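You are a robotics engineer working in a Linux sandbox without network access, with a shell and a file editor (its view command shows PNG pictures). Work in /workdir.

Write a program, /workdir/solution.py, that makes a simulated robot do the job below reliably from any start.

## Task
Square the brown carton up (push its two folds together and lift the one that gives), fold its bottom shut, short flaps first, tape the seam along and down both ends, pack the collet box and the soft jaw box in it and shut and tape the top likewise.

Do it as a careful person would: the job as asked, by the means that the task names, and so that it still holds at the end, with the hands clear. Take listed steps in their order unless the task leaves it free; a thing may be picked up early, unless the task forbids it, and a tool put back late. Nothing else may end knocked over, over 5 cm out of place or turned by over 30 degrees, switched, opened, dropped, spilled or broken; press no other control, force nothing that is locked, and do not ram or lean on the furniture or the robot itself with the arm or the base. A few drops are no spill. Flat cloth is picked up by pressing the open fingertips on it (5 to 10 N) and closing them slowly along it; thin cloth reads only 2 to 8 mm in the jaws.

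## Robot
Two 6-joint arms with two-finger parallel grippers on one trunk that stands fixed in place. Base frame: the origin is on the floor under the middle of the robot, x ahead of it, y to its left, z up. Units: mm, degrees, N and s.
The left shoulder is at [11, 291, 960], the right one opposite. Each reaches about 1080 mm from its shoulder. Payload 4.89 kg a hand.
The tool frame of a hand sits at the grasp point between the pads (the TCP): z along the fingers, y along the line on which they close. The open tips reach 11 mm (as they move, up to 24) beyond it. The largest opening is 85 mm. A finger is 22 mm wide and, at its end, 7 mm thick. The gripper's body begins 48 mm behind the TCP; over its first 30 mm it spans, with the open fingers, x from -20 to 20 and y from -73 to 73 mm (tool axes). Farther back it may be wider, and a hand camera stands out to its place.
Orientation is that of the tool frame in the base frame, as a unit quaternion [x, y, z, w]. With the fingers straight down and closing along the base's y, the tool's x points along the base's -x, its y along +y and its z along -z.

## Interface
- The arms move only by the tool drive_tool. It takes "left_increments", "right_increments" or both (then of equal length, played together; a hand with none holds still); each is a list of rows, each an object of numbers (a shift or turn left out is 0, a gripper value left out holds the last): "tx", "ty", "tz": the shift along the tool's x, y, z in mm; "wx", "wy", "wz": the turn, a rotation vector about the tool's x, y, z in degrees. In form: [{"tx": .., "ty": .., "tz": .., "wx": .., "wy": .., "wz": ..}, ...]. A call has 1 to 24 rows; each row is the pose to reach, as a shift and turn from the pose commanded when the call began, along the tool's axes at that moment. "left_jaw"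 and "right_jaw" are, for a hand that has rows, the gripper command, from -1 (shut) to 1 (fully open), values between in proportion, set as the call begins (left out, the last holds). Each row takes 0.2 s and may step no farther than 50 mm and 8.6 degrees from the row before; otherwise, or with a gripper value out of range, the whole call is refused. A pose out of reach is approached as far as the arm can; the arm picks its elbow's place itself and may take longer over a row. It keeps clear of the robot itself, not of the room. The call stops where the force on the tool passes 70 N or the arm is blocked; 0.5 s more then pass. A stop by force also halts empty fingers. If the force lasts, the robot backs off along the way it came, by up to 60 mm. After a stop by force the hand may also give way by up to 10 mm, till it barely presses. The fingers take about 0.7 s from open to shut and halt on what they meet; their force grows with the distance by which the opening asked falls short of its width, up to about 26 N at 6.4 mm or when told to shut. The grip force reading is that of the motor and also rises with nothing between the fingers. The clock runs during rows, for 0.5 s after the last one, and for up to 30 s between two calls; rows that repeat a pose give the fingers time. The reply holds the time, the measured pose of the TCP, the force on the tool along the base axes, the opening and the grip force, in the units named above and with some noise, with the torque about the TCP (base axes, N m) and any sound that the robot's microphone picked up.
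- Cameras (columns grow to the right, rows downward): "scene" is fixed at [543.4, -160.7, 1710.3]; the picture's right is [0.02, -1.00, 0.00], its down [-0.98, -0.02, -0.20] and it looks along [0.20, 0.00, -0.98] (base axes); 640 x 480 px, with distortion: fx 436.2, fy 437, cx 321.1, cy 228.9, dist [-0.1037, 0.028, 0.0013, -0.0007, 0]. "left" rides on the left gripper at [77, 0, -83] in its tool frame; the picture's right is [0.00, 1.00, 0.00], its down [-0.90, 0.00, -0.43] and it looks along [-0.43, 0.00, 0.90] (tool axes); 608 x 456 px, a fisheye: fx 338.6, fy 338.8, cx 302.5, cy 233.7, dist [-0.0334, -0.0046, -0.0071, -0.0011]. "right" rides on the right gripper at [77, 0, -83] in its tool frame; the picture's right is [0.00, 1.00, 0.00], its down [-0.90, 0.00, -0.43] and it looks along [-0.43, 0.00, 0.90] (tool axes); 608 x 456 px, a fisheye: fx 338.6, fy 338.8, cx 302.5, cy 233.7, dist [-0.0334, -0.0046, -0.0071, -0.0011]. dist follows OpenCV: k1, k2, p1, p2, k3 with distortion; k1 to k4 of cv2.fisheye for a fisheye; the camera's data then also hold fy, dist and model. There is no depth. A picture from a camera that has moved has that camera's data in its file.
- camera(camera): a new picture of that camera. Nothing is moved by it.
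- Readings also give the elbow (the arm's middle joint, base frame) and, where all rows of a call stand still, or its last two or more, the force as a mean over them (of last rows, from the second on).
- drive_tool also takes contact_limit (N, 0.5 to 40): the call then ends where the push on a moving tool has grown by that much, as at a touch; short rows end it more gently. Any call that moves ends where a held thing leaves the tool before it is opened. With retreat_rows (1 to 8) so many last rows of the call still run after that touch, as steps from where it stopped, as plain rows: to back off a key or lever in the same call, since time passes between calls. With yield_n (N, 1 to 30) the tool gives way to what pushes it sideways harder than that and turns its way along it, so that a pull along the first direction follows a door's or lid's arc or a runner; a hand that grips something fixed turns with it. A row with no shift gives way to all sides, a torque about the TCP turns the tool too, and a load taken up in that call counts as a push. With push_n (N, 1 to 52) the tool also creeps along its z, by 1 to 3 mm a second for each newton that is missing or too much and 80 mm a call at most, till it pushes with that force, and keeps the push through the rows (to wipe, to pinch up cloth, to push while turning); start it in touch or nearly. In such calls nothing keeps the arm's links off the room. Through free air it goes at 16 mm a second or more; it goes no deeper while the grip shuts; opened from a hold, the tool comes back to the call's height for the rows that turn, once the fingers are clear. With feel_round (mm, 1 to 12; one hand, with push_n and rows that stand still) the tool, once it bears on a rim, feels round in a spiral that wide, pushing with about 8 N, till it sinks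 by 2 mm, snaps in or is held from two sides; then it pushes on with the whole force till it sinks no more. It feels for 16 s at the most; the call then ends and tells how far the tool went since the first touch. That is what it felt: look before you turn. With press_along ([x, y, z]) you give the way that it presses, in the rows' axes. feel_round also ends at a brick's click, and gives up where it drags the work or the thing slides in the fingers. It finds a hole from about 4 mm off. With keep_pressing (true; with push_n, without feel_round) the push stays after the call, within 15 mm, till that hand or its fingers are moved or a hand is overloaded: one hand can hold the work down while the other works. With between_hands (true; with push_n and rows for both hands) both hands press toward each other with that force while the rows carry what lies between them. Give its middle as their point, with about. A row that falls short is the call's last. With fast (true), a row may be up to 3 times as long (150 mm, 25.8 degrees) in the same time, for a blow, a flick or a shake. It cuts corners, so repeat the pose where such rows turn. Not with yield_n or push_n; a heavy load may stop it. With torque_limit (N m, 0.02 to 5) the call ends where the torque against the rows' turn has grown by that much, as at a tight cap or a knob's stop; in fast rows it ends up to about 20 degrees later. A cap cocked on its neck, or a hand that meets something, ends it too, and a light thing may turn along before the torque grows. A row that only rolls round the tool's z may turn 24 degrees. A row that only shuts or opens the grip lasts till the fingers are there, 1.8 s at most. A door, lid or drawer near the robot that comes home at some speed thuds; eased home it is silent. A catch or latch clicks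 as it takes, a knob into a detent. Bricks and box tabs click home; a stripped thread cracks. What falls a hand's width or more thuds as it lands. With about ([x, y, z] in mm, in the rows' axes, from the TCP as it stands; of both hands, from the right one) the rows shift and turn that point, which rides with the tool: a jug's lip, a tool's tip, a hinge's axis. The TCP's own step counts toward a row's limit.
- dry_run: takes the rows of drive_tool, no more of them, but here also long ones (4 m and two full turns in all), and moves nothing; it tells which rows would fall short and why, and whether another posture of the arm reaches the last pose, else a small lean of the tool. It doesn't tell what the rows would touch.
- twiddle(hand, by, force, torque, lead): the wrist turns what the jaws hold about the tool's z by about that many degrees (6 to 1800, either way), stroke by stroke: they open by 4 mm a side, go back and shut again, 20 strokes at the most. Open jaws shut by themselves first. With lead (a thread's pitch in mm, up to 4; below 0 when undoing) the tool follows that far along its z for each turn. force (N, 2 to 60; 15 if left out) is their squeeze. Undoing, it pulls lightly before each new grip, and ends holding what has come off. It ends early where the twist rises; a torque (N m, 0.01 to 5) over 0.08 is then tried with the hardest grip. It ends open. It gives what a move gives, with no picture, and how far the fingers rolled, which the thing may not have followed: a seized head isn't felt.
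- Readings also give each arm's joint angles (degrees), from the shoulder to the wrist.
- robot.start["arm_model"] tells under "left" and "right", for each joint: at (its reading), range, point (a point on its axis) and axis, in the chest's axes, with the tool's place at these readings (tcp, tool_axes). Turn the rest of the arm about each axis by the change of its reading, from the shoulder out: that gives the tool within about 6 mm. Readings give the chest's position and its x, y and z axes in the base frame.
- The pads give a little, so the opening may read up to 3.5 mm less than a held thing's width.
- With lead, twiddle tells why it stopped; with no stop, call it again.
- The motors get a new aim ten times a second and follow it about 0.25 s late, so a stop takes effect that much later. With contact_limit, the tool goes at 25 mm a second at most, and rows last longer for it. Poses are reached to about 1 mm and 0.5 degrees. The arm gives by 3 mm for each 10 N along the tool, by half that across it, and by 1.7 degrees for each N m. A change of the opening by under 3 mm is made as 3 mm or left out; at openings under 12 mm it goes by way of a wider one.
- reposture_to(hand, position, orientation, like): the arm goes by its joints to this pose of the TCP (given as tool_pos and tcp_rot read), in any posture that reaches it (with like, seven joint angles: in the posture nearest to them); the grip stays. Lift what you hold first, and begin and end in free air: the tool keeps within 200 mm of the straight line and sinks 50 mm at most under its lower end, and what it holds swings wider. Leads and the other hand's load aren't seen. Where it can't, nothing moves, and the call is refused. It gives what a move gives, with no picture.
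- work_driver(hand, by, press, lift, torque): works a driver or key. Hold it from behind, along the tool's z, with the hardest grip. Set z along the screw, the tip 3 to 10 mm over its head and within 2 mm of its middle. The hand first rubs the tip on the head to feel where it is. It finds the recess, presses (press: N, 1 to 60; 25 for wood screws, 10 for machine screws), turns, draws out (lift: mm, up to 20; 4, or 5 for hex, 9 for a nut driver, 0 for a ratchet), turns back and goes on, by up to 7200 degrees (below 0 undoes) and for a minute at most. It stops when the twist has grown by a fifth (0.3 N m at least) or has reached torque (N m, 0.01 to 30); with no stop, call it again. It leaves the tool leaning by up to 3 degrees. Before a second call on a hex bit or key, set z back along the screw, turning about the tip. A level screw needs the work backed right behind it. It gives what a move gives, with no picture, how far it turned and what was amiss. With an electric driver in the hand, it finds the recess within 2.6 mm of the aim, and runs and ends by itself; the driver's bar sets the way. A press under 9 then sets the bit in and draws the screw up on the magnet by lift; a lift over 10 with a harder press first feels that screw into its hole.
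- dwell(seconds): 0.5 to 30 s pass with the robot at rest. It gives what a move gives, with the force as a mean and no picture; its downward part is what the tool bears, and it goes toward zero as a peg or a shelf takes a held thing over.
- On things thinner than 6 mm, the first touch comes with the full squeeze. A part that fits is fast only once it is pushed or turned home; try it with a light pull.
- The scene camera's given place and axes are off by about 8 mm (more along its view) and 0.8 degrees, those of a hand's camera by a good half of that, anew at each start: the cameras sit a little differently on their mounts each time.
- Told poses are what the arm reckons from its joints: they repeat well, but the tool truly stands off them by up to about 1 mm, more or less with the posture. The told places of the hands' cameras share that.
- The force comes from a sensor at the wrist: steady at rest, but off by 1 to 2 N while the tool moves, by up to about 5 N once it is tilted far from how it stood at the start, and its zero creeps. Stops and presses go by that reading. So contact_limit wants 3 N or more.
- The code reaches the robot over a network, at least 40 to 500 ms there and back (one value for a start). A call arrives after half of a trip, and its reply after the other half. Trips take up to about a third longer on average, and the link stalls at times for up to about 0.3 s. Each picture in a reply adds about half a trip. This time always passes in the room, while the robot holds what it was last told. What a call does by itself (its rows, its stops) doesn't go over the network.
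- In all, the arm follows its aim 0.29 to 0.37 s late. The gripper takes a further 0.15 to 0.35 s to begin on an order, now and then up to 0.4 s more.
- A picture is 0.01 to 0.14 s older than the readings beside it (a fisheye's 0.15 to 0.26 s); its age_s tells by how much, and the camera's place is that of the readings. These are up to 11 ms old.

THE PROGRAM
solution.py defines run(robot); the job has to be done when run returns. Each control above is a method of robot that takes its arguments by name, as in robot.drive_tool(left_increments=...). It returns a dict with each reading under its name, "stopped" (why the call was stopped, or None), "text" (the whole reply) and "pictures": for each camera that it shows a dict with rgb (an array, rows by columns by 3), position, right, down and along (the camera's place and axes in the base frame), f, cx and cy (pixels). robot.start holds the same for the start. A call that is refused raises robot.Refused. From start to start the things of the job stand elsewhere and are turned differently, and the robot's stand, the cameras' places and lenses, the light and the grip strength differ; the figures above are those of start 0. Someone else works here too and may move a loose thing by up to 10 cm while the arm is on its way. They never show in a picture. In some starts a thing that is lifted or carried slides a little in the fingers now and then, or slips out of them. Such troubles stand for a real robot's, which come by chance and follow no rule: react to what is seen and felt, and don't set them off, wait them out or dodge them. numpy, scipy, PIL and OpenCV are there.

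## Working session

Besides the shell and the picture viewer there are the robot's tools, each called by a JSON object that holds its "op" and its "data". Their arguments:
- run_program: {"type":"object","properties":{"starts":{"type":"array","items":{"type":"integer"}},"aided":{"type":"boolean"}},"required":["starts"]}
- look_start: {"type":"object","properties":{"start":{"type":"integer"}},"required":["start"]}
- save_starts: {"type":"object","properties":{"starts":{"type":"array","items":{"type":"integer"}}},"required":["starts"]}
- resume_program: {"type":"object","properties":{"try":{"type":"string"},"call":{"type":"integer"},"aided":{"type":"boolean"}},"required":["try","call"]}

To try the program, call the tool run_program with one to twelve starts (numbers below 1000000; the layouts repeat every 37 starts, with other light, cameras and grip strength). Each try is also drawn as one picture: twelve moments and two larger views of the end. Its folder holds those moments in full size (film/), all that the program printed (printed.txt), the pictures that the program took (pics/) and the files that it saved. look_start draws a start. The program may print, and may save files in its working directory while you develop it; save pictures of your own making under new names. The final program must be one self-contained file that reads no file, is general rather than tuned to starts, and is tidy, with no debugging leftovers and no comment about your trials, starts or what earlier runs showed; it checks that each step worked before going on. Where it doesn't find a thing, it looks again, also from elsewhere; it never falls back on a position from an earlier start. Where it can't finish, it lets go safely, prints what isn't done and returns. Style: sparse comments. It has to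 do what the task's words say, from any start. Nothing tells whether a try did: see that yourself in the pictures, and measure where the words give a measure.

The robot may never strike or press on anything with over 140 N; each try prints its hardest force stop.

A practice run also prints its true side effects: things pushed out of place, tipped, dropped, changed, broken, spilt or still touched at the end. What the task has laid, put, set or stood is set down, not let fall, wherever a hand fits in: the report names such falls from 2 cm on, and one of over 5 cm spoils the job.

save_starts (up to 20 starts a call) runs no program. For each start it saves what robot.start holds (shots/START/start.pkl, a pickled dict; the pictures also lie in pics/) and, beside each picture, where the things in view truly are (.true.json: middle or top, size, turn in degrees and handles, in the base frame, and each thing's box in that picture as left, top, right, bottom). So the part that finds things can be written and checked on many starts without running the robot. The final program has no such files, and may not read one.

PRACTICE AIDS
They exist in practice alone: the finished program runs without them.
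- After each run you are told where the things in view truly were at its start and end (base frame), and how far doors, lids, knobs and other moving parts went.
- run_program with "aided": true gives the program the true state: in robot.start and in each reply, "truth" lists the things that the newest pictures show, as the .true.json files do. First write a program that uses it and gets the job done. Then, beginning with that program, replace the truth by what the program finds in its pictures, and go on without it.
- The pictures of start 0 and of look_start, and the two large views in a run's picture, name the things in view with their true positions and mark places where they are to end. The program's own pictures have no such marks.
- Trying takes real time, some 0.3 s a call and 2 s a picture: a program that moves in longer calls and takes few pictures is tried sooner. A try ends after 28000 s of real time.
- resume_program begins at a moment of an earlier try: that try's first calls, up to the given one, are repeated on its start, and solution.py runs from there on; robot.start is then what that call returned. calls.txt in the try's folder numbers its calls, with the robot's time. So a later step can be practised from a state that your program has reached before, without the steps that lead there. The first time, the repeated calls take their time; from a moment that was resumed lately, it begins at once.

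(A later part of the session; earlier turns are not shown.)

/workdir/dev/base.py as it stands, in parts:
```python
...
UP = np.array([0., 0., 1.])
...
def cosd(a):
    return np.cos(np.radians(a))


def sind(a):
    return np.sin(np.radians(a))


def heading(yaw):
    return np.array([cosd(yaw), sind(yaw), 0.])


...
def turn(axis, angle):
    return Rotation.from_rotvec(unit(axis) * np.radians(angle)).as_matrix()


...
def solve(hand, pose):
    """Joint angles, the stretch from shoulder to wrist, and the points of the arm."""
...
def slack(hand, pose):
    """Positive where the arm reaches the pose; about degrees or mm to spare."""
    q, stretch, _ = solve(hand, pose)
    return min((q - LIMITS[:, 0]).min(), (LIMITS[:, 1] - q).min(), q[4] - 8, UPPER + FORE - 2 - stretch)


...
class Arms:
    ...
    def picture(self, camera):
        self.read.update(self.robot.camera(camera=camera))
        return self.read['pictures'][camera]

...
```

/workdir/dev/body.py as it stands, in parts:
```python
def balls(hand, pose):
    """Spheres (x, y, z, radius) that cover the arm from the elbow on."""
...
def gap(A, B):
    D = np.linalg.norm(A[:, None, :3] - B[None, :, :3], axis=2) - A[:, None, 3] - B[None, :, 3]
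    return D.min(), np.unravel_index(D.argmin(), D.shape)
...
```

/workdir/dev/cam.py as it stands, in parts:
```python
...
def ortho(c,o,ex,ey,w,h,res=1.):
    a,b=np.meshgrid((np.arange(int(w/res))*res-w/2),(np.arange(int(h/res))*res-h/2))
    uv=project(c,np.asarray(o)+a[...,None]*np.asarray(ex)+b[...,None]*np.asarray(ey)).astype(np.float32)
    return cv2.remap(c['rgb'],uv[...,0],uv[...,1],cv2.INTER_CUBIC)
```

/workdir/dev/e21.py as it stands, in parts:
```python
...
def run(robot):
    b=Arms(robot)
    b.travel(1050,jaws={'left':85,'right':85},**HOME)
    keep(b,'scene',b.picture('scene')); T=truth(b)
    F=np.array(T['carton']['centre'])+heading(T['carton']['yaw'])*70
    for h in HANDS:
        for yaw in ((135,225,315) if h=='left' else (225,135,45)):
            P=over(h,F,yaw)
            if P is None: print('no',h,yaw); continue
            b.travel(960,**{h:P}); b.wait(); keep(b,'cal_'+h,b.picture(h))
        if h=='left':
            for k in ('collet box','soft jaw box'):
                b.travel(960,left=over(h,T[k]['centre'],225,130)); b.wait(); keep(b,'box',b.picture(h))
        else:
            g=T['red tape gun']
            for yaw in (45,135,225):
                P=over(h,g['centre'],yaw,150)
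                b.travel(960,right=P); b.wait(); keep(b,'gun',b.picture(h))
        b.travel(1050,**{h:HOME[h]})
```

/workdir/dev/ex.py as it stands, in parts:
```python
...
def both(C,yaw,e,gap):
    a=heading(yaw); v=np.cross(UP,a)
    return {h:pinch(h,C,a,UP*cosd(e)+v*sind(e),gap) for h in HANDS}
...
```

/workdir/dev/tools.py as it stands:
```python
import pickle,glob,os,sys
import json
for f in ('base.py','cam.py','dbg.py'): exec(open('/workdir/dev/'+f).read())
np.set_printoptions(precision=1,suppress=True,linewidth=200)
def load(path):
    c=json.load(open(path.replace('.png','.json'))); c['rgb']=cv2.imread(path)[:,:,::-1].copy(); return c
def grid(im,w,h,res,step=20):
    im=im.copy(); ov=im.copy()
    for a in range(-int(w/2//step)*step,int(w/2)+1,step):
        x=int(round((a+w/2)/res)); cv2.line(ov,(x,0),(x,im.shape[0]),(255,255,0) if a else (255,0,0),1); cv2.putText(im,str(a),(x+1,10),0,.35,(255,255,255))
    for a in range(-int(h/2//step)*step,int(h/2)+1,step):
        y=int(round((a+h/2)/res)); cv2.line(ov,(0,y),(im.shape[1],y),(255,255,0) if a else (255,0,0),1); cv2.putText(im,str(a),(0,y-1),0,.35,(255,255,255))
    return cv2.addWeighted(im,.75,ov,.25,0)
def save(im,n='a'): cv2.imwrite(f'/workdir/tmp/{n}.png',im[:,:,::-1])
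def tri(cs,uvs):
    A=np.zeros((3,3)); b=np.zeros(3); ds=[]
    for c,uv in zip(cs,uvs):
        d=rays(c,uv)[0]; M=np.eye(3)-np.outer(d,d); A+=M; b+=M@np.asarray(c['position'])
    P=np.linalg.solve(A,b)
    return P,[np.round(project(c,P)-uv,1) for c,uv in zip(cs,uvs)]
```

```bash
cd /workdir/dev; ls ../runs/026_start7; cat > t.py <<'E'
exec(open('/workdir/dev/tools.py').read())
ims=[]
for f in sorted(glob.glob('/workdir/runs/026_start27/k*cal*'))[1:5:3]:
    k=pickle.load(open(f,'rb')); c=k['pic']
    u=heading(-47); v=np.cross(UP,u)
    im=ortho(c,np.array([801,-7,750])+u*70,u,-v,400,300,.42)
    ims.append(grid(im,400,300,.42))
save(np.hstack(ims))
E
python3 t.py
```

```text
calls.txt
film
film.png
k000_scene.pkl
k001_cal_left.pkl
k002_cal_left.pkl
k003_cal_left.pkl
k004_box.pkl
k005_box.pkl
k006_cal_right.pkl
k007_cal_right.pkl
k008_cal_right.pkl
pics
printed.txt
solution.py
```

View /workdir/tmp/a.png

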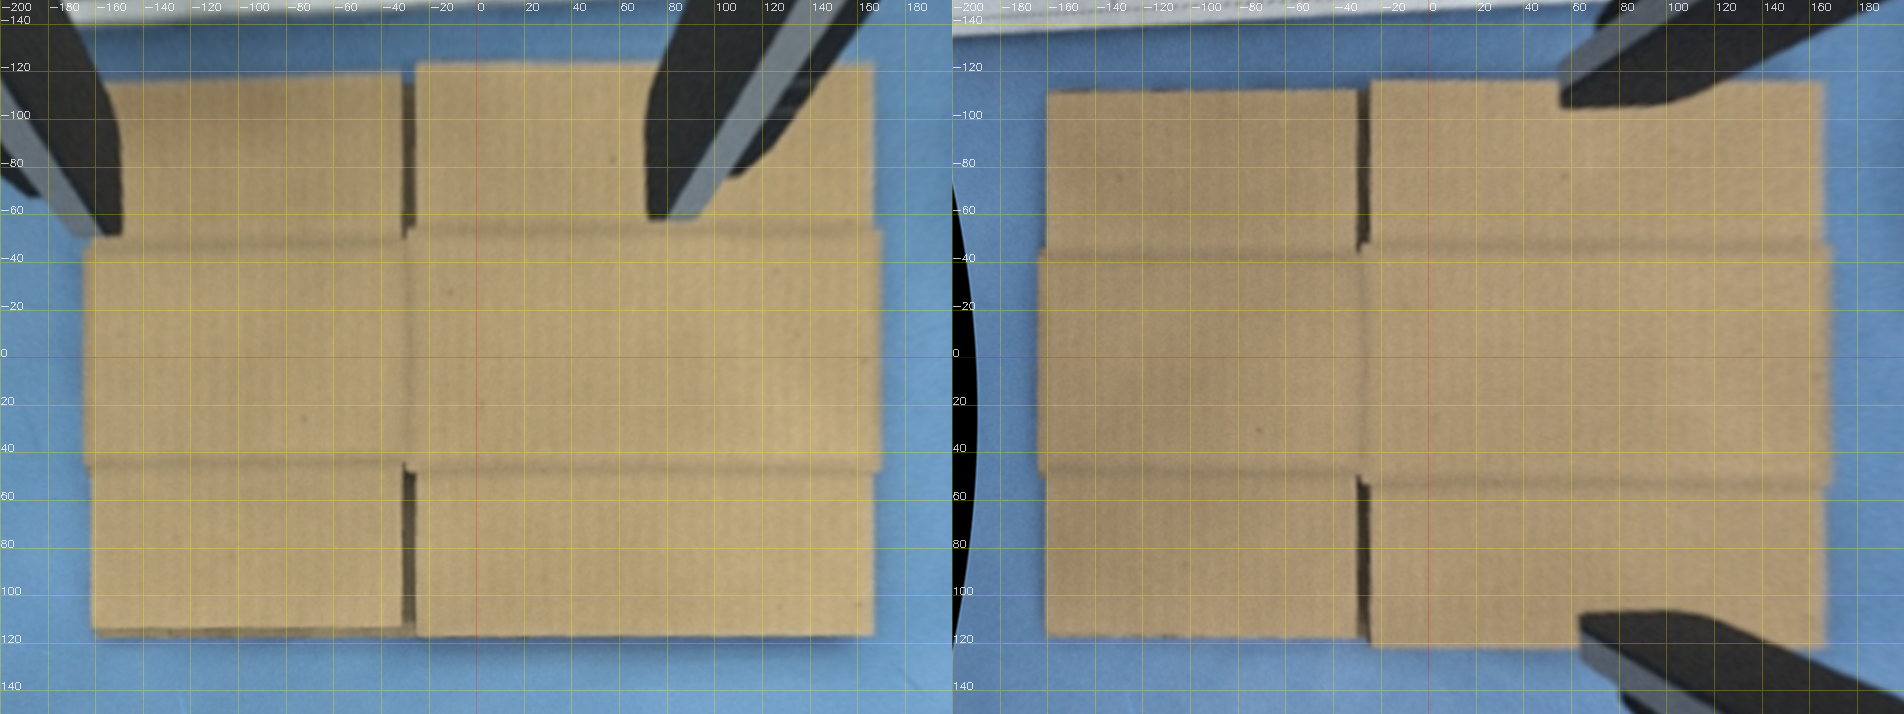

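```bash
cd /workdir/dev; cat > vision.py <<'E'


# ---------------------------------------------------------------- pictures

TABLE = 740.
TABLE_COLOUR = np.array([104., 142., 177.])
COLOURS = {     # hue from, hue to, saturation from, saturation to
    'table': (185, 240, .17, 1), 'brown': (12, 47, .17, 1), 'card': (12, 47, .17, .56), 'tape': (15, 42, .58, 1),
    'yellow': (42, 100, .5, 1), 'green': (115, 180, .35, 1), 'red': (-25, 12, .42, 1)}


class View:
    """A picture, balanced on the table's colour, and its camera."""

    def __init__(self, name, picture, mounts):
        self.name, self.data, self.mounts = name, picture, mounts
        self.size = picture['rgb'].shape[1::-1]
        self.rgb = picture['rgb'].astype(np.float32) / 255
        patch = self.sample(self.rgb, level_grid(np.array([650., 0., TABLE]), np.eye(3), 450, 450, 10))
        hue, saturation, value = cv2.split(cv2.cvtColor(patch, cv2.COLOR_RGB2HSV))
        blue = (hue > 180) & (hue < 240) & (saturation > .17)
        if blue.sum() > 40:
            blue &= value > .75 * np.percentile(value[blue], 85)
            self.rgb *= (TABLE_COLOUR / 255 / np.median(patch[blue], axis=0)).astype(np.float32)
        self.hsv = cv2.cvtColor(cv2.GaussianBlur(self.rgb, (0, 0), .6), cv2.COLOR_RGB2HSV)

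    def frame(self):
        told = np.column_stack([self.data[k] for k in ('right', 'down', 'along')])
        mount = self.mounts[self.name]
        return self.data['position'] + told @ mount[:3], told @ Rotation.from_rotvec(mount[3:], degrees=True).as_matrix()

    def project(self, points):
        eye, R = self.frame()
        x, y, z = np.moveaxis((points - eye) @ R, -1, 0)
        c, k = self.data, self.data['dist']
        if c['model'] == 'fisheye':
            r = np.hypot(x, y) + 1e-9
            t = np.arctan2(r, z)
            t2 = np.minimum(t, 1.2) ** 2
            s = t * (1 + t2 * (k[0] + t2 * (k[1] + t2 * (k[2] + t2 * k[3])))) / r
            x, y = x * s, y * s
        else:
            x, y = x / np.maximum(z, 1.), y / np.maximum(z, 1.)
            r2 = np.minimum(x * x + y * y, 1.8)
            s = 1 + r2 * (k[0] + r2 * (k[1] + r2 * k[4]))
            x, y = (x * s + 2 * k[2] * x * y + k[3] * (r2 + 2 * x * x),
                    y * s + k[2] * (r2 + 2 * y * y) + 2 * k[3] * x * y)
        return np.stack([c['f'] * x + c['cx'], c['fy'] * y + c['cy']], -1)

    def shows(self, points):
        q = self.project(points)
        return ((q > 2) & (q < np.array(self.size) - 3)).all(-1)

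    def mask(self, colour):
        first, last, least, most = COLOURS[colour]
        hue, saturation, value = cv2.split(self.hsv)
        return (((hue - first) % 360 <= last - first) & (saturation >= least) & (saturation <= most)
                & (value > (.3 if colour == 'table' else .16))).astype(np.float32)

    def sample(self, image, points):
        return pixels(image, self.project(points))


def pixels(image, q):
    q = q.astype(np.float32)
    flat = q.reshape(1, -1, 2) if q.ndim == 2 else q
    return cv2.remap(image, flat, None, cv2.INTER_LINEAR).reshape(q.shape[:-1] + image.shape[2:])


def level_grid(centre, R, half_x, half_y, step):
    x, y = np.meshgrid(np.arange(-half_x, half_x + 1e-6, step), np.arange(-half_y, half_y + 1e-6, step))
    return centre + x[..., None] * R[:, 0] + y[..., None] * R[:, 1]


# ---------------------------------------------------------------- fitting shapes made of blocks

def blocks(parts):
    return tuple(np.array(column, float) for column in zip(*parts))


def hits(shape, eye, points):
    centres, Rs, halves = shape
    origin = np.einsum('mi,mij->mj', eye - centres, Rs)
    way = np.einsum('ni,mij->nmj', points - eye, Rs) + 1e-9
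    a, b = (-halves - origin) / way, (halves - origin) / way
    return (np.minimum(a, b).max(-1) < np.maximum(a, b).min(-1)).any(-1)


def on_blocks(shape, index, local):
    centres, Rs, halves = shape
    return centres[index] + np.einsum('nij,nj->ni', Rs[index], local * halves[index])


def outline(view, shape, spacing):
    """Points of the blocks' edges on the outline in this view, and the way out of the shape at each."""
    index, local, along = [], [], []
    for i, half in enumerate(shape[2]):
        for k in range(3):
            n = int(2 * half[k] / spacing)
            for s in (np.arange(n) + .5) * 2 / max(n, 1) - 1:
                for corner in ((1, 1), (1, -1), (-1, 1), (-1, -1)):
                    index.append(i)
                    local.append(np.insert(np.array(corner, float), k, s))
                    along.append(shape[1][i][:, k])
    index, local = np.array(index), np.array(local)
    eye = view.frame()[0]
    points = on_blocks(shape, index, local)
    out = np.cross(along, points - eye)
    out /= np.linalg.norm(out, axis=1, keepdims=True) + 1e-9
    covered = [hits(shape, eye, points + out * d) for d in (-5, -.3, .3, 5)]
    out[covered[2]] *= -1
    keep = (covered[0] == covered[1]) & (covered[2] == covered[3]) & (covered[1] != covered[2]) & view.shows(points)
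    return index[keep], local[keep], np.array(along)[keep], out[keep]


def edges_near(view, field, points, along, out, reach):
    """Where the field falls through zero across each edge: pixels, normals, and which were found."""
    q = view.project(points)
    tangent, outward = view.project(points + along) - q, view.project(points + out) - q
    normal = tangent[:, ::-1] * [1, -1] / (np.linalg.norm(tangent, axis=1, keepdims=True) + 1e-9)
    scale = (normal * outward).sum(1)
    normal *= np.sign(scale)[:, None]
    span = max(2., reach * np.median(np.abs(scale)))
    t = np.arange(-span - 4, span + 4.01, .5)
    profile = pixels(field, q[:, None] + t[:, None] * normal[:, None])
    i = np.arange(8, len(t) - 8)
    falls = ((profile[:, i] > 0) & (profile[:, i + 1] <= 0)
             & (sum(profile[:, i - d] for d in (3, 5, 7)) > 1.5) & (sum(profile[:, i + d] for d in (4, 6, 8)) < -1.5))
    best = i[np.where(falls, np.abs(t[i]), 1e3).argmin(1)]
    before, after = profile[np.arange(len(q)), best], profile[np.arange(len(q)), best + 1]
    shift = t[best] + .5 * before / np.maximum(before - after, 1e-6)
    wrong = (profile[:, len(t) // 2 - 7] < -.5) | (profile[:, len(t) // 2 + 7] > .5)
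    return q + shift[:, None] * normal, normal, falls.any(1), wrong


def contrast(view, inside, outside):
    return cv2.GaussianBlur(view.mask(inside) - view.mask(outside), (0, 0), .8)


def fit(views, model, guess, spread, colour, cameras=(), spacing=10.):
    """Fits model(parameters) to its outline on the table, and with it the mounts of the named cameras.
    Returns the parameters, the count of outline points that agree, and the share that contradict."""
    fields = [contrast(view, colour, 'table') for view in views]
    mounts, guess, n = views[0].mounts, np.array(guess, float), len(guess)
    prior = np.concatenate([guess] + [np.zeros(6)] * len(cameras))
    sigma = np.concatenate([spread] + [np.array([4, 4, 5, .5, .5, .5]) * (2 if c == 'scene' else 1) for c in cameras])
    x = np.concatenate([guess] + [mounts[c] for c in cameras])
    found = []

    def misses(y):
        mounts.update({c: y[n + 6 * i:n + 6 * i + 6] for i, c in enumerate(cameras)})
        shape = model(y[:n])
        return np.concatenate([((view.project(on_blocks(shape, index, local)) - q) * normal).sum(1)
                               for view, index, local, q, normal in found])

    for reach, soft in ((24, 8.), (14, 4.), (8, 2.), (4, 1.), (3, .8)):
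        shape, found, against = model(x[:n]), [], 0
        for view, field in zip(views, fields):
            index, local, along, out = outline(view, shape, spacing)
            if len(index):
                q, normal, ok, wrong = edges_near(view, field, on_blocks(shape, index, local), along, out, reach)
                found.append((view, index[ok], local[ok], q[ok], normal[ok]))
                against += wrong.sum()
        if sum(len(f[1]) for f in found) < 8:
            return guess, 0, 1.
        for _ in range(3):
            r = misses(x)
            J = np.column_stack([(misses(x + d) - r) / .02 for d in np.eye(len(x)) * .02])
            w = .3 / (1 + (r / soft) ** 2)
            x = x - np.linalg.solve(J.T @ (J * w[:, None]) + np.diag(sigma ** -2.), J.T @ (w * r) + (x - prior) / sigma ** 2)
    agree = int((np.abs(misses(x)) < 1.5).sum())
    return x[:n], agree, against / (agree + against + 1e-9)


# ---------------------------------------------------------------- the things

LONG, WIDE, HIGH, BOARD, FLAP = 100., 70., 50.5, 3.5, 70.      # half inside sizes, board, flap length
BOXES = {'collet box': ('green', np.array([105., 48., 36.])), 'soft jaw box': ('yellow', np.array([90., 55., 40.]))}


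def level(yaw):
    return turn(UP, yaw)


def carton_blocks(centre, R, corner=90., upper=(0, 0, 0, 0), lower=(0, 0, 0, 0)):
    """R holds the long way, the way across and the tube's axis. Flaps: near, right, far, left."""
    a, b, c = R.T
    slant = a * cosd(corner) + b * sind(corner)
    parts = []
    for i, (along, half, middle) in enumerate(((a, LONG, -slant * WIDE), (slant, WIDE, a * LONG),
                                               (-a, LONG, slant * WIDE), (-slant, WIDE, -a * LONG))):
        out, height = np.cross(along, c), HIGH - 4 * (i % 2)
        middle = centre + middle + out * BOARD / 2
        parts.append((middle, np.column_stack([along, c, out]), (half, height, BOARD / 2)))
        for end, fold in ((c, upper[i]), (-c, lower[i])):
            way = end * cosd(fold) - out * sind(fold)
            parts.append((middle + end * height + way * FLAP / 2, np.column_stack([along, way, np.cross(along, way)]),
                          (half - 3, FLAP / 2, BOARD / 2)))
    return blocks(parts)


def lying_carton(x, y, yaw, corner, **flaps):
    """x, y: the middle of the long wall that lies on the table."""
    a = heading(yaw)
    centre = np.array([x, y, TABLE + BOARD]) + WIDE * (a * cosd(corner) + UP * sind(corner))
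    return carton_blocks(centre, np.column_stack([a, UP, np.cross(a, UP)]), corner, **flaps)


def box_blocks(x, y, yaw, size):
    return blocks([((x, y, TABLE + size[2] / 2), level(yaw), size / 2)])
E
cat > t.py <<'E'
exec(open('/workdir/dev/tools.py').read()); exec(open('/workdir/dev/vision.py').read())
import time
for n in (7,13,27,5):
    K=[(f,pickle.load(open(f,'rb'))) for f in sorted(glob.glob(f'/workdir/runs/026_start{n}/k*'))]
    M={c:np.zeros(6) for c in ('scene','left','right')}
    V=[View('scene' if 'scene' in f else 'right' if 'right' in f else 'left',k['pic'],M) for f,k in K]
    T={t['name']:t for t in K[0][1]['truth']}; c=T['brown carton']
    flat=lambda p: lying_carton(*p,2.)
    g=[c['centre'][0]+8,c['centre'][1]-6,c['yaw']+3]
    print(n,c['centre'],c['yaw'])
    for i in (0,1,2,3,6,7,8): print('  ',i,fit([V[i]],flat,g,[50,50,20],'brown'))
    t=time.time()
    print(' all',fit([V[i] for i in (0,1,2,3,6,7,8)],flat,g,[50,50,20],'brown',cameras=('scene','left','right')),time.time()-t)
    np.set_printoptions(precision=2); print(M); np.set_printoptions(precision=1)
    for i,k in ((4,'collet box'),(5,'soft jaw box')):
        col,size=BOXES[k]; t=T[k]
        print(k,t['centre'],t['yaw'],[fit([V[j]],lambda p:box_blocks(*p,size),[t['centre'][0]+5,t['centre'][1]-5,t['yaw']+5],[50,50,20],col,spacing=5) for j in (0,i)])
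E
python3 t.py
```

```text
7 [735.0, -122.0, 742.0] -43.0
   0 (array([ 726. , -138.3,  -43.5]), 114, np.float64(0.0))
   1 (array([ 734.6, -123.1,  -42.9]), 75, np.float64(0.0))
   2 (array([ 734.9, -123.7,  -43.1]), 123, np.float64(0.0))
   3 (array([ 736. , -123.4,  -43.1]), 75, np.float64(0.0))
   6 (array([ 730.1, -127.2,  -42.7]), 96, np.float64(0.0))
   7 (array([ 727.7, -121.2,  -42.7]), 52, np.float64(0.30666666666257775))
   8 (array([ 740.1, -118.4,  -42.5]), 97, np.float64(0.010204081632548937))
 all (array([ 734.7, -122.7,  -42.5]), 816, np.float64(0.0)) 1.8502027988433838
{'scene': array([-2.73, -4.03, 14.22,  0.36, -0.58, -0.76]), 'left': array([ 1.87,  0.11, -1.25, -0.19, -0.16, -0.66]), 'right': array([ 1.37,  5.06,  6.57,  0.19,  0.04, -0.1 ])}
collet box [587.0, -14.0, 758.0] 111.0 [(array([586.2, -16.6, 111.3]), 74, np.float64(0.0)), (array([585.2, -13.6, 111.1]), 77, np.float64(0.0))]
soft jaw box [544.0, 136.0, 760.0] 4.0 [(array([541.7, 133. ,   4.7]), 72, np.float64(0.0)), (array([542.8, 137.4,   4.8]), 43, np.float64(0.0))]
13 [691.0, -124.0, 742.0] 39.0
   0 (array([ 700.7, -112.4,   39.1]), 147, np.float64(0.0))
   1 (array([ 696.8, -122.9,   39.5]), 41, np.float64(0.04651162790589508))
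   2 (array([ 688.4, -120.4,   39.4]), 23, np.float64(0.0))
   3 (array([ 691.3, -124.3,   39.2]), 90, np.float64(0.3478260869540013))
   6 (array([ 689.9, -127.8,   39.4]), 92, np.float64(0.0))
   7 (array([ 686.9, -122.7,   39.5]), 134, np.float64(0.0))
   8 (array([ 693.2, -119.6,   39.3]), 95, np.float64(0.0))
 all (array([ 691.5, -124.5,   39.4]), 657, np.float64(0.0030349013657010094)) 1.625256061553955
{'scene': array([ 1.21,  2.63,  2.36, -0.47,  0.15, -0.33]), 'left': array([-2.35, -1.58,  3.87,  0.26, -0.02, -0.18]), 'right': array([ 0.61,  3.16,  1.48, -0.21,  0.14,  0.13])}
collet box [744.0, 165.0, 758.0] -31.0 [(array([742.3, 164.7, -29.8]), 90, np.float64(0.0)), (array([744.9, 164.9, -30. ]), 74, np.float64(0.0))]
soft jaw box [643.0, 61.0, 760.0] 19.0 [(array([642.8,  59.5,  19.4]), 35, np.float64(0.0)), (array([643.9,  61. ,  19.5]), 41, np.float64(0.0))]
27 [801.0, -7.0, 742.0] -47.0
   0 (array([798.4,  -1. , -46.1]), 116, np.float64(0.0))
   1 (array([804.2, -10. , -46.9]), 70, np.float64(0.0))
   2 (array([802.3,  -3.4, -47. ]), 114, np.float64(0.06557377049126578))
   3 (array([803.3,  -6.6, -47. ]), 78, np.float64(0.0))
   6 (array([803.7,  -3.2, -47.3]), 96, np.float64(0.18644067796452168))
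   7 (array([802.2, -13.8, -47.2]), 40, np.float64(0.3846153846094674))
   8 (array([798.7, -10.5, -46.8]), 87, np.float64(0.23684210526108032))
 all (array([802. ,  -6.8, -47.2]), 792, np.float64(0.0)) 1.4816412925720215
{'scene': array([-5.03, -0.19,  6.54,  0.18,  0.64,  0.67]), 'left': array([ 1.35, -2.34, -3.98, -0.18, -0.1 ,  0.09]), 'right': array([ 2.48,  0.62, -7.33,  0.27,  0.15,  0.18])}
collet box [603.0, 212.0, 758.0] -97.0 [(array([603.9, 212.1, -96.9]), 74, np.float64(0.0)), (array([604. , 212.1, -97.2]), 74, np.float64(0.0))]
soft jaw box [746.0, 283.0, 760.0] 82.0 [(array([746. , 282.4,  82.5]), 72, np.float64(0.0)), (array([746.8, 283.1,  81.5]), 73, np.float64(0.0))]
5 [702.0, -193.0, 742.0] -31.0
   0 (array([ 715.9, -203.9,  -31.9]), 156, np.float64(0.0))
   1 (array([ 706.1, -193.7,  -31.5]), 71, np.float64(0.0))
   2 (array([ 699.9, -191.7,  -31.4]), 112, np.float64(0.0))
   3 (array([ 699.9, -196.2,  -31.4]), 101, np.float64(0.0))
   6 (array([ 701.3, -198.5,  -31.8]), 90, np.float64(0.32835820895277346))
   7 (array([ 692.1, -197.3,  -31.7]), 57, np.float64(0.3214285714247449))
   8 (array([ 703.7, -186.2,  -31.5]), 94, np.float64(0.3188405797078345))
 all (array([ 702.4, -193.3,  -30.9]), 857, np.float64(0.005800464037116241)) 1.4332146644592285
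{'scene': array([ 0.62, -2.2 ,  2.59,  0.61, -0.79, -0.77]), 'left': array([-0.89, -0.92,  3.64,  0.07, -0.35, -0.69]), 'right': array([ 4.15,  1.62,  7.7 ,  0.07,  0.43, -0.57])}
collet box [549.0, 81.0, 758.0] -102.0 [(array([ 547.7,   79.1, -101.2]), 74, np.float64(0.0)), (array([ 549.1,   81.3, -101.3]), 65, np.float64(0.0))]
soft jaw box [719.0, 53.0, 760.0] -139.0 [(array([ 718. ,   51.4, -137.8]), 74, np.float64(0.0)), (array([ 720.3,   52.7, -138.1]), 63, np.float64(0.0))]
```

```bash
cd /workdir/dev; cat > t.py <<'E'
exec(open('/workdir/dev/tools.py').read()); exec(open('/workdir/dev/ex.py').read()); exec(open('/workdir/dev/body.py').read())
u=heading(-45); v=np.cross(UP,u)
def ev(P): return min(slack(h,P[h]) for h in P), (gap(balls('left',P['left']),balls('right',P['right']))[0] if len(P)==2 else 999)
for uv in ((60,0),(60,-120),(0,30),(100,30),(100,-120)):
    S=np.array([650,0,740.])+u*uv[0]+v*uv[1]; print('S',uv,S)
    for yaw in (-45,-55,-62,-68,-75):
        print(yaw,' '.join('%4.0f/%3.0f'%tuple(np.min([ev(both(S+UP*z,yaw,e,g)) for z in (52,150) for g in (0,30)],0)) for e in (-80,-70,-60,-50,-20,10,20,30,40)))
E
python3 t.py
```

```text
S (60, 0) [692.4 -42.4 740. ]
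-45    0/223   -4/223   -1/223    6/223   23/223   -4/223  -37/223  -69/223  -99/223
-55    1/223    8/223   15/223   22/223   33/223   36/223    7/223  -27/223  -59/223
-62    5/223   10/223   16/223   22/223   39/223   44/223   36/223    6/223  -27/223
-68   10/223   14/223   18/223   23/223   38/223   42/223   38/223   33/223    2/223
-75   11/223   19/223   22/223   26/223   38/223   41/223   38/223   35/223   32/223
S (60, -120) [ 607.6 -127.3  740. ]
-45    6/171   11/172    6/182   -4/196   15/223   35/223   38/223   30/223    2/204
-55    1/223   -2/223   -4/223    5/223   24/223   40/223   41/223   36/223   29/223
-62   -2/223    4/223   10/223   15/223   30/223   42/223   41/223   34/223   28/223
-68    1/223    8/223   15/223   22/223   36/223   45/223   39/223   34/223   28/223
-75    5/223   10/223   16/223   22/223   38/223   43/223   38/223   34/223   30/223
S (0, 30) [671.2  21.2 740. ]
-45   -0/223    7/223   12/223   16/223   29/223    3/223  -32/223  -65/223  -96/223
-55    3/223   10/223   16/223   22/223   32/223   37/223   16/223  -20/223  -53/223
-62    1/223   10/223   18/223   23/223   33/223   41/223   38/223   15/223  -19/223
-68    1/223   10/223   21/223   26/223   36/223   41/223   38/223   35/223   12/223
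-75    3/223   13/223   24/223   30/223   38/223   41/223   39/223   37/223   35/223
S (100, 30) [741.9 -49.5 740. ]
-45    0/223   -5/223   -1/223    6/223   23/223  -51/223  -83/223 -115/223 -145/223
-55    1/223    8/223   15/223   22/223   33/223   -5/223  -40/223  -74/223 -106/223
-62    5/223   10/223   16/223   22/223   39/223   31/223   -6/223  -42/223  -75/223
-68   10/223   14/223   18/223   23/223   38/223   42/223   25/223  -12/223  -46/223
-75   17/223   19/223   22/223   26/223   38/223   41/223   38/223   25/223  -10/223
S (100, -120) [ 635.9 -155.6  740. ]
-45    7/161   13/162   10/171   -1/183   13/223   33/223   33/223    6/206  -21/152
-55    2/219    5/221   -4/223    1/223   21/223   39/223   45/223   36/223   13/223
-62   -0/223   -2/223    5/223   11/223   28/223   43/223   42/223   35/223   28/223
-68    0/223    7/223   15/223   21/223   34/223   46/223   40/223   34/223   28/223
-75    4/223    9/223   15/223   22/223   39/223   43/223   38/223   34/223   29/223
```

```bash
cd /workdir/runs; cut -c1-170 013_start17/printed.txt | tail -22; echo; cut -c1-170 014_start17/printed.txt | tail -12; head -c 400 014_start17/calls.txt; echo; cut -c1-200 015_start17/printed.txt | head -12
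```

```text
42.50986304230756 37.493017737730575
sq t 11.1 FL [-39.2   1.    8.4] FR [36.8  1.1  0.6] bbf=0 btf=0 bw=176 fbf=0 ftf=0 lbf=0 ltf=0 lw=4 c=[718, 9, 742] y=-45 t=0
6 t 12.2 FL [-39.    1.3   8.3] FR [39.   0.8  1.1] bbf=0 btf=0 bw=175 fbf=0 ftf=0 lbf=0 ltf=0 lw=5 c=[718, 9, 742] y=-45 t=0
9 t 13.1 FL [-33.4  -0.5   6.3] FR [32.8  0.4  2.3] bbf=0 btf=0 bw=171 fbf=0 ftf=0 lbf=0 ltf=0 lw=9 c=[718, 9, 742] y=-45 t=0
13 t 14.3 FL [-22.3   0.    3.5] FR [23.6 -0.8  2.6] bbf=0 btf=0 bw=168 fbf=0 ftf=0 lbf=0 ltf=0 lw=12 c=[718, 9, 742] y=-45 t=0
20 t 15.6 FL [-13.5   0.4   1.8] FR [15.9  0.5  2.1] bbf=0 btf=0 bw=161 fbf=0 ftf=0 lbf=0 ltf=0 lw=19 c=[718, 10, 742] y=-45 t=0
30 t 17.2 FL [-10.    0.4   0.4] FR [12.   0.4  3.1] bbf=0 btf=0 bw=151 fbf=0 ftf=0 lbf=0 ltf=0 lw=29 c=[717, 10, 742] y=-45 t=0
40 t 18.7 FL [-5.8  0.6 -2.1] FR [7.  0.6 1.8] bbf=0 btf=0 bw=140 fbf=0 ftf=0 lbf=0 ltf=0 lw=40 c=[716, 11, 743] y=-45 t=1
50 t 20.3 FL [-4.9  1.  -1.6] FR [5.5 0.7 2.8] bbf=0 btf=0 bw=127 fbf=0 ftf=0 lbf=0 ltf=0 lw=53 c=[716, 11, 746] y=-45 t=2
60 t 21.9 FL [-3.2  1.1 -1.4] FR [2.8 0.4 0.9] bbf=0 btf=0 bw=114 fbf=0 ftf=0 lbf=0 ltf=0 lw=66 c=[717, 11, 749] y=-45 t=4
70 t 23.2 FL [-2.4  1.3 -0.2] FR [2.8 0.2 0.6] bbf=0 btf=0 bw=102 fbf=0 ftf=0 lbf=0 ltf=0 lw=78 c=[717, 11, 750] y=-45 t=5
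90 t 25.2 FL [-1.7  1.  -0.1] FR [1.8 0.3 0.3] bbf=0 btf=0 bw=84 fbf=0 ftf=0 lbf=0 ltf=0 lw=96 c=[717, 11, 753] y=-45 t=4
105 t 27.0 FL [-1.5  0.6  0. ] FR [1.6 0.6 1. ] bbf=0 btf=0 bw=70 fbf=0 ftf=0 lbf=0 ltf=0 lw=110 c=[714, 14, 753] y=-45 t=5
120 t 28.7 FL [-1.5  1.2 -0.4] FR [ 3.  -0.4  1.8] bbf=0 btf=0 bw=56 fbf=0 ftf=0 lbf=0 ltf=0 lw=124 c=[710, 18, 752] y=-45 t=6
rel t 32.5 FL [ 0.2  1.1 -0.3] FR [0.  0.6 0. ] bbf=0 btf=0 bw=117 fbf=0 ftf=0 lbf=0 ltf=0 lw=63 c=[710, 17, 750] y=-45 t=5
  MSG t 37.7 stopped in row 3 (right hand) the force on the tool changed by as much as was asked; the commanded pose now lies on the row's line, as far along as the tool 
touch t 37.7 FL [ 0.1  1.1 -0.3] FR [0.5 0.2 0.2] bbf=0 btf=0 bw=120 fbf=0 ftf=0 lbf=0 ltf=0 lw=60 rbf=-0 rtf=-0 c=[711, 17, 749] y=-45 t=4
[ 64.2 -64.1 130.9]

start t 28.7 FL [-1.5  1.2 -0.4] FR [ 3.  -0.4  1.8] bbf=0 btf=0 bw=56 fbf=0 ftf=0 lbf=0 ltf=0 lw=124 c=[710, 18, 752] y=-45 t=6
36.84211221292492 110.54793673005327
down t 30.1 FL [-8.1  1.6 -4.5] FR [12.3 -0.4 12.6] bbf=0 btf=0 bw=45 fbf=0 ftf=0 lbf=0 ltf=0 lw=135 c=[716, 12, 756] y=-45 t=8
leftoff t 31.5 FL [ 0.   0.7 -1.4] FR [0.9 0.8 2.4] bbf=0 btf=0 bw=49 fbf=0 ftf=0 lbf=0 ltf=0 lw=131 c=[709, 20, 749] y=-45 t=4
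leftoff2 t 34.0 FL [ 0.3  0.6 -0.3] FR [1.1 0.1 1.8] bbf=0 btf=0 bw=47 fbf=0 ftf=0 lbf=-0 ltf=-0 lw=133 c=[707, 21, 742] y=-45 t=0
(8, 75) t 35.2 FL [ 0.2  0.8 -0.3] FR [ 5.9 -0.8 15. ] bbf=0 btf=0 bw=45 fbf=0 ftf=0 lbf=-0 ltf=-0 lw=135 c=[706, 23, 742] y=-45 t=0
(0, 65) t 36.4 FL [0.  0.6 0.1] FR [1.3 0.4 1.9] bbf=0 btf=0 bw=57 fbf=0 ftf=0 lbf=-0 ltf=-0 lw=123 c=[671, 57, 742] y=-45 t=0
rel t 40.1 FL [ 0.4  0.6 -0.2] FR [-0.6  0.1  0.2] bbf=0 btf=0 bw=92 fbf=0 ftf=0 lbf=-0 ltf=-0 lw=88 c=[662, 66, 742] y=-45 t=0
5s t 45.7 FL [0.2 0.5 0.1] FR [-0.9  0.2  0.4] bbf=0 btf=0 bw=92 fbf=0 ftf=0 lbf=-0 ltf=-0 lw=88 c=[662, 66, 742] y=-45 t=0
1 6.4 s drive_tool
2 7.9 s drive_tool
3 9.3 s drive_tool
4 11.1 s drive_tool
5 11.1 s camera
6 12.2 s drive_tool
7 13.1 s drive_tool
8 14.3 s drive_tool
9 15.6 s drive_tool
10 17.2 s drive_tool
11 18.7 s drive_tool
12 20.3 s drive_tool
13 21.9 s drive_tool
14 23.2 s drive_tool
15 25.2 s drive_tool
16 27.0 s drive_tool
17 28.7 s drive_tool
18 30.1 s drive_tool
19 31.5 s drive_tool
20 34.0 s drive_t
[664.  64. 814.]
6 t 52.5 FL [-0.4  0.1 -0.6] FR [ 1.5 -0.1 -0.3] bbf=0 btf=0 bw=92 fbf=0 ftf=0 lbf=-0 ltf=-0 lw=88 rbf=-0 rtf=-0 rw=88 c=[662, 66, 742] y=-45 t=0
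2 t 53.5 FL [-3.5  0.3 -0.6] FR [ 4.3  0.5 -1.6] bbf=0 btf=0 bw=90 fbf=0 ftf=0 lbf=-0 ltf=-0 lw=90 rbf=-0 rtf=-0 rw=90 c=[664, 64, 742] y=-45 t=0
-1 t 54.4 FL [-10.8   0.2  -0.3] FR [11.7  0.8 -1. ] bbf=0 btf=0 bw=90 fbf=0 ftf=0 lbf=-0 ltf=-0 lw=90 rbf=-0 rtf=-0 rw=90 c=[664, 64, 742] y=-45 t=0
-3 t 56.1 FL [-16.5   0.1   0. ] FR [18.3  0.5 -0.7] bbf=0 btf=0 bw=90 fbf=0 ftf=0 lbf=-0 ltf=-0 lw=90 rbf=-0 rtf=-0 rw=90 c=[666, 63, 743] y=-46 t=0
up t 58.2 FL [-15.5   0.2  -1.4] FR [16.8  0.4 -1.1] bbf=0 btf=0 bw=89 fbf=0 ftf=0 lbf=-0 ltf=-0 lw=91 rbf=-0 rtf=-0 rw=91 c=[664, 63, 818] y=-45 t=1
turn t 60.2 FL [-15.7   0.4  -0.6] FR [17.   0.4 -2.2] bbf=0 btf=0 bw=89 fbf=0 ftf=0 lbf=-0 ltf=-0 lw=91 rbf=-0 rtf=-0 rw=91 c=[634, 26, 828] y=-57 t=30
turn t 62.1 FL [-15.4   0.1  -1. ] FR [17.1  1.  -2.4] bbf=0 btf=0 bw=89 fbf=0 ftf=0 lbf=-0 ltf=-0 lw=91 rbf=-0 rtf=-0 rw=91 c=[605, 5, 853] y=-69 t=60
turn t 64.1 FL [-13.3  -1.4  -1.3] FR [16.1  0.3 -2.4] bbf=0 btf=0 bw=89 fbf=0 ftf=0 lbf=-0 ltf=-0 lw=91 rbf=-0 rtf=-0 rw=91 c=[591, -3, 889] y=-80 t=90
low t 65.5 FL [-12.9  -1.    3.4] FR [18.3 -0.5 -0.9] bbf=0 btf=0 bw=89 fbf=0 ftf=-0 lbf=-0 ltf=-0 lw=91 rbf=-0 rtf=-0 rw=91 c=[591, -3, 861] y=-80 t=90
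low t 66.4 FL [-12.5   0.1   6.1] FR [15.8 -0.9  4.8] bbf=0 btf=0 bw=89 fbf=0 ftf=1 lbf=-0 ltf=-0 lw=91 rbf=-0 rtf=-0 rw=91 c=[590, -3, 861] y=-80 t=90
  STOP t 67.6 stopped in row 4 (right hand): the held thing left the tool; the commanded pose is now the measured one
```

```bash
cd /workdir/runs; cut -c1-150 017_start17/printed.txt | tail -14; for r in 020 021 024; do echo $r; cut -c1-150 ${r}_start17/printed.txt | tail -22; done; cat ../dev/e15.py
```

```text
140 t 84.4 FL [ 0.7 -0.2  3.3] FR [-2.5 -0.8  4.2] lbf=140 lw=90 rbf=140 c=[590, -2, 861] y=-80 t=90
rel t 86.4 FL [-0.4  0.2  0. ] FR [-0.9 -0.6  0.9] lbf=73 lw=90 rbf=74 c=[589, -2, 861] y=-80 t=90
3s t 90.0 FL [-0.1  0.2 -0.2] FR [-1.  -0.6  0.8] lbf=73 lw=90 rbf=74 c=[589, -2, 861] y=-80 t=90
150 t 92.9 FL [1.5 0.3 2.4] FR [-2.2 -1.7  3.3] lbf=151 lw=90 rbf=150 c=[590, -2, 861] y=-80 t=90
rel t 95.0 FL [-0.6  0.5 -0.7] FR [-1.5 -0.3  1.2] lbf=79 lw=89 rbf=79 c=[589, -2, 861] y=-80 t=90
3s t 98.6 FL [ 0.1  0.5 -0.2] FR [-1.6 -0.4  0.9] lbf=79 lw=89 rbf=79 c=[589, -2, 861] y=-80 t=90
160 t 102.0 FL [2.2 1.2 1.8] FR [-3.  -0.5  2.7] lbf=160 lw=89 rbf=160 c=[589, -2, 861] y=-80 t=90
rel t 104.2 FL [-0.2  0.3 -0.8] FR [-1.1 -0.6  0.8] lbf=86 lw=89 rbf=86 c=[589, -2, 861] y=-80 t=90
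3s t 107.8 FL [-0.3  0.5 -0.7] FR [-1.3 -0.5  0.9] lbf=86 lw=89 rbf=86 c=[589, -2, 861] y=-80 t=90
l0 t 113.2 FL [ 0.   0.6 -0.6] FR [-1.1 -1.5  1.7] lbf=86 lw=89 rbf=86 c=[589, -2, 861] y=-80 t=90
30 t 116.0 FL [-1.2  7.6 -0.1] FR [ 0.5 -8.9  1. ] bbf=32 fbf=23 lbf=86 lw=88 rbf=87 c=[595, -3, 862] y=-77 t=90
60 t 117.9 FL [-0.4  5.3  2.9] FR [-1.8 -8.1  4.7] bbf=62 btf=2 fbf=49 lbf=87 lw=89 rbf=88 c=[600, -3, 861] y=-76 t=90
90 t 119.9 FL [-0.9  2.5  4.5] FR [-1.6 -4.2  7.1] bbf=89 btf=2 fbf=89 lbf=90 lw=89 rbf=90 c=[601, -3, 861] y=-76 t=90
rel t 122.5 FL [0.  0.  0.1] FR [-1.  -0.8  0.5] bbf=45 btf=2 fbf=44 lbf=87 lw=89 rbf=87 c=[600, -3, 861] y=-76 t=90
020
lift {'name': 'red tape gun', 'centre': [1007.0, -283.0, 798.0], 'size': [307.0, 125.0, 58.0], 'yaw': 60.0, 'tilt': 0, 'foot_top_z': [768.0, 828.0], '
lift 0 22.0
[-45.6  17.5   1.6] 25.420258239338715
[-44.6  17.6   1.5] 25.003951628261515
  MSG t 180.8 stopped in row 5 (right hand) the force on the tool changed by as much as was asked; the commanded pose now lies on the row's line, as f
touch t 180.8 FL [-2.4 -0.1  6.1] FR [ 1.9 -0.1  0.2] w 22.0 bbf=88 fbf=88 lbf=90 lw=89 rbf=90 c=[601, -3, 861] y=-76 t=90 []
[114.2  -0.1 -55.7]
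press t 181.8 FL [-2.6 -0.1  6.5] FR [5.7 0.1 0.4] w 22.0 bbf=88 fbf=88 lbf=90 lw=89 rbf=90 c=[601, -3, 861] y=-76 t=90 []
[114.1   0.5 -56.9]
-40 t 183.1 FL [-2.3  0.2  5.8] FR [ 4.1  0.1 -0.2] w 22.0 bbf=88 fbf=88 lbf=90 lw=89 rbf=90 c=[601, -3, 861] y=-76 t=90 []
[114.    0.6 -42.4]
  MSG t 184.4 heard rip
-25 t 184.4 FL [-2.2  0.2  6.4] FR [ 4.   0.7 -0.1] w 22.0 bbf=87 fbf=88 lbf=90 lw=89 rbf=90 c=[601, -3, 861] y=-76 t=90 []
[114.1   0.2 -26.9]
-10 t 185.8 FL [-2.3  0.4  6.1] FR [ 4.2 -0.  -0.8] w 22.0 bbf=87 fbf=88 lbf=90 lw=89 rbf=90 c=[601, -3, 861] y=-76 t=90 []
[114.    0.3 -12.7]
away t 187.7 FL [-2.   0.2  6.5] FR [ 0.5 -0.4  0. ] w 22.0 bbf=87 fbf=88 lbf=90 lw=89 rbf=90 c=[601, -3, 861] y=-76 t=90 []
[136.4  -0.5  -9.6]
021
    [-55.2   1.6  12.5]
  MSG t 218.1 right hand out of reach, approached as far as the arm can row 1 (row 1: the arm would meet the other arm; short by 8.0 mm and 1.0 degree
corner t 218.1 FL [-0.3 -0.4  1.5] FR [2.7 1.3 1.6] w 22.0 bbf=90 fbf=90 lbf=90 lw=90 rbf=90 c=[600, -3, 861] y=-76 t=90 []
    [-55.5   2.   12.5]
  MSG t 219.0 right hand out of reach, approached as far as the arm can row 1 (row 1: the arm would meet the other arm; short by 8.0 mm and 2.0 degree
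down t 219.0 FL [-0.3 -0.7  1.7] FR [2.5 1.1 1.8] w 22.0 bbf=90 fbf=90 lbf=90 lw=90 rbf=90 c=[600, -3, 861] y=-76 t=90 []
    [-55.5   2.   12.5]
  MSG t 220.1 right hand out of reach, approached as far as the arm can row 1 (row 1: the arm would meet the other arm; short by 8.0 mm and 1.0 degree
35 t 220.1 FL [-0.3 -0.3  1.7] FR [2.6 1.7 1.5] w 22.0 bbf=90 fbf=90 lbf=90 lw=90 rbf=90 c=[600, -3, 861] y=-76 t=90 []
    [-55.5   2.   12.5]
  MSG t 221.1 right hand out of reach, approached as far as the arm can row 1 (row 1: the arm would meet the other arm; short by 8.0 mm and 1.0 degree
45 t 221.1 FL [-0.3 -0.5  1.8] FR [2.7 1.6 1.7] w 22.0 bbf=90 fbf=90 lbf=90 lw=90 rbf=90 c=[600, -3, 861] y=-76 t=90 []
    [-55.5   2.   12.5]
  MSG t 222.0 right hand out of reach, approached as far as the arm can row 1 (row 1: the arm would meet the other arm; short by 8.0 mm and 1.0 degree
55 t 222.0 FL [-0.3 -0.1  1.8] FR [2.8 1.6 1.5] w 22.0 bbf=90 fbf=90 lbf=90 lw=90 rbf=90 c=[600, -3, 861] y=-76 t=90 []
    [-55.5   2.   12.5]
  MSG t 223.0 right hand out of reach, approached as far as the arm can row 1 (row 1: the arm would meet the other arm; short by 8.0 mm and 0.0 degree
65 t 223.0 FL [-0.4 -0.4  1.6] FR [2.7 1.3 1.7] w 22.0 bbf=90 fbf=90 lbf=90 lw=90 rbf=90 c=[600, -3, 861] y=-76 t=90 []
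    [-55.5   2.   12.5]
  MSG t 223.9 right hand out of reach, approached as far as the arm can row 1 (row 1: the arm would meet the other arm; short by 8.0 mm and 0.0 degree
away t 223.9 FL [-0.2 -0.4  1.7] FR [2.6 1.3 1.5] w 22.0 bbf=90 fbf=90 lbf=90 lw=90 rbf=90 c=[600, -3, 861] y=-76 t=90 []
    [-55.5   2.   12.5]
024
  MSG t 249.4 right hand out of reach, approached as far as the arm can row 5 (row 5: joint 3 at its end (1 is at the shoulder); short by 12.0 mm and 
  MSG t 270.7 stopped in row 19 (right hand) the force on the tool changed by as much as was asked; the commanded pose now lies on the row's line, as 
[np.float64(29.23773971157081), np.float64(30.970714139634914)] {'left': (array([645.1, 115.9, 908.3]), array([[-0.1,  1. ,  0.2],
       [ 0.6,  0.2, -0.8],
       [-0.8,  0. , -0.6]])), 'right': (array([ 706.9, -131.9,  908.3]), array([[ 0.1, -1. , -0.2],
       [-0.6, -0.2,  0.8],
       [-0.8,  0. , -0.6]]))}
def run(robot):
    b=Arms(robot)
    C=np.array([670,13,914.]); a=heading(-76); v=np.cross(UP,a)
    b.move(left=shifted(b.aim['left'],-UP*5),step=3)
    fetch_true(b)
    G=true_grip(b); print(G[0],np.degrees(np.arcsin(G[1][0,2])))
    def gun(s,h,al): return compose(gun_at(C+a*s+UP*h,-a,al),G)
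    def rol(): 
        p=compose(b.pose('right'),inverse(G)); q=p[0]+p[1]@ROLLER-C; return np.array([q@a,q@v,q[2]])
    Q=gun(140,-55,140)
    b.move(right=swing('right',b.aim['right'],shifted(Q,UP*100+a*60))+[Q],step=30)
    b.tare('right'); b.picture('scene'); G=true_grip(b); print(G[0],np.degrees(np.arcsin(G[1][0,2])))
    b.move(right=gun(130,-55,140),step=10)
    b.move(right=gun(105,-55,140),step=5,contact_limit=5); sayg(b,'touch',a); r=rol(); print(r)
    s=r[0]-3
    b.move(right=gun(s,-55,140),step=5); sayg(b,'press',a); print(rol())
    for h in (-40,-25,-10):
        b.move(right=gun(s,h,140),step=5); sayg(b,h,a); print(rol())
    b.picture('scene')
    b.move(right=gun(s+25,-10,140),step=5); sayg(b,'away',a); print(rol())
    b.picture('scene'); b.picture('right')
```

```bash
cd /workdir
cd dev; cat > t.py <<'E'
exec(open('/workdir/dev/tools.py').read())
L=pickle.load(open('/workdir/tmp/layouts.pkl','rb'))
def rect(c,yaw,l,w):
    a=heading(yaw);b=np.cross(UP,a); s=np.linspace(-1,1,30)
    return np.vstack([np.array(c)+np.outer(s*l/2,a)+k*w/2*b for k in(-1,1)]+[np.array(c)+np.outer(s*w/2,b)+k*l/2*a for k in(-1,1)])[:,:2]
d=lambda A,B: np.linalg.norm(A[:,None]-B[None],axis=2).min()
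G=[];R=[]
for n,l in L.items():
    F,y=l['brown carton']; c=np.array(F)+heading(y)*70
    R.append((round(np.hypot(c[0]-60,c[1]+420)),round(np.hypot(c[0]-60,c[1]-420))))
    if 'collet box' in l and 'soft jaw box' in l:
        A=rect(*l['collet box'],105,48);B=rect(*l['soft jaw box'],90,55)
        G.append((round(d(A,B)),n,round(min(d(A,rect(c,y,340,241)),d(B,rect(c,y,340,241))))))
print(sorted(G)[:8],min(g[2] for g in G)); print(sorted(R)[-5:],sorted(r[1] for r in R)[-5:])
E
python3 t.py
```

```text
Traceback (most recent call last):
  File "/workdir/dev/t.py", line 9, in <module>
    F,y=l['brown carton']; c=np.array(F)+heading(y)*70
        ~^^^^^^^^^^^^^^^^
KeyError: 'brown carton'
```

```bash
cd /workdir/dev; sed -i "s/^    F,y=l\['brown carton'\]/    if 'brown carton' not in l: continue\n    F,y=l['brown carton']/" t.py; python3 t.py
```

```text
[(24, 3, 24), (25, 23, 25), (30, 34, 46), (31, 6, 37), (33, 32, 52), (42, 35, 18), (42, 36, 60), (45, 28, 67)] 12
[(848, 1010), (858, 920), (859, 990), (868, 922), (878, 879)] [990, 996, 1010, 1015, 1063]
```

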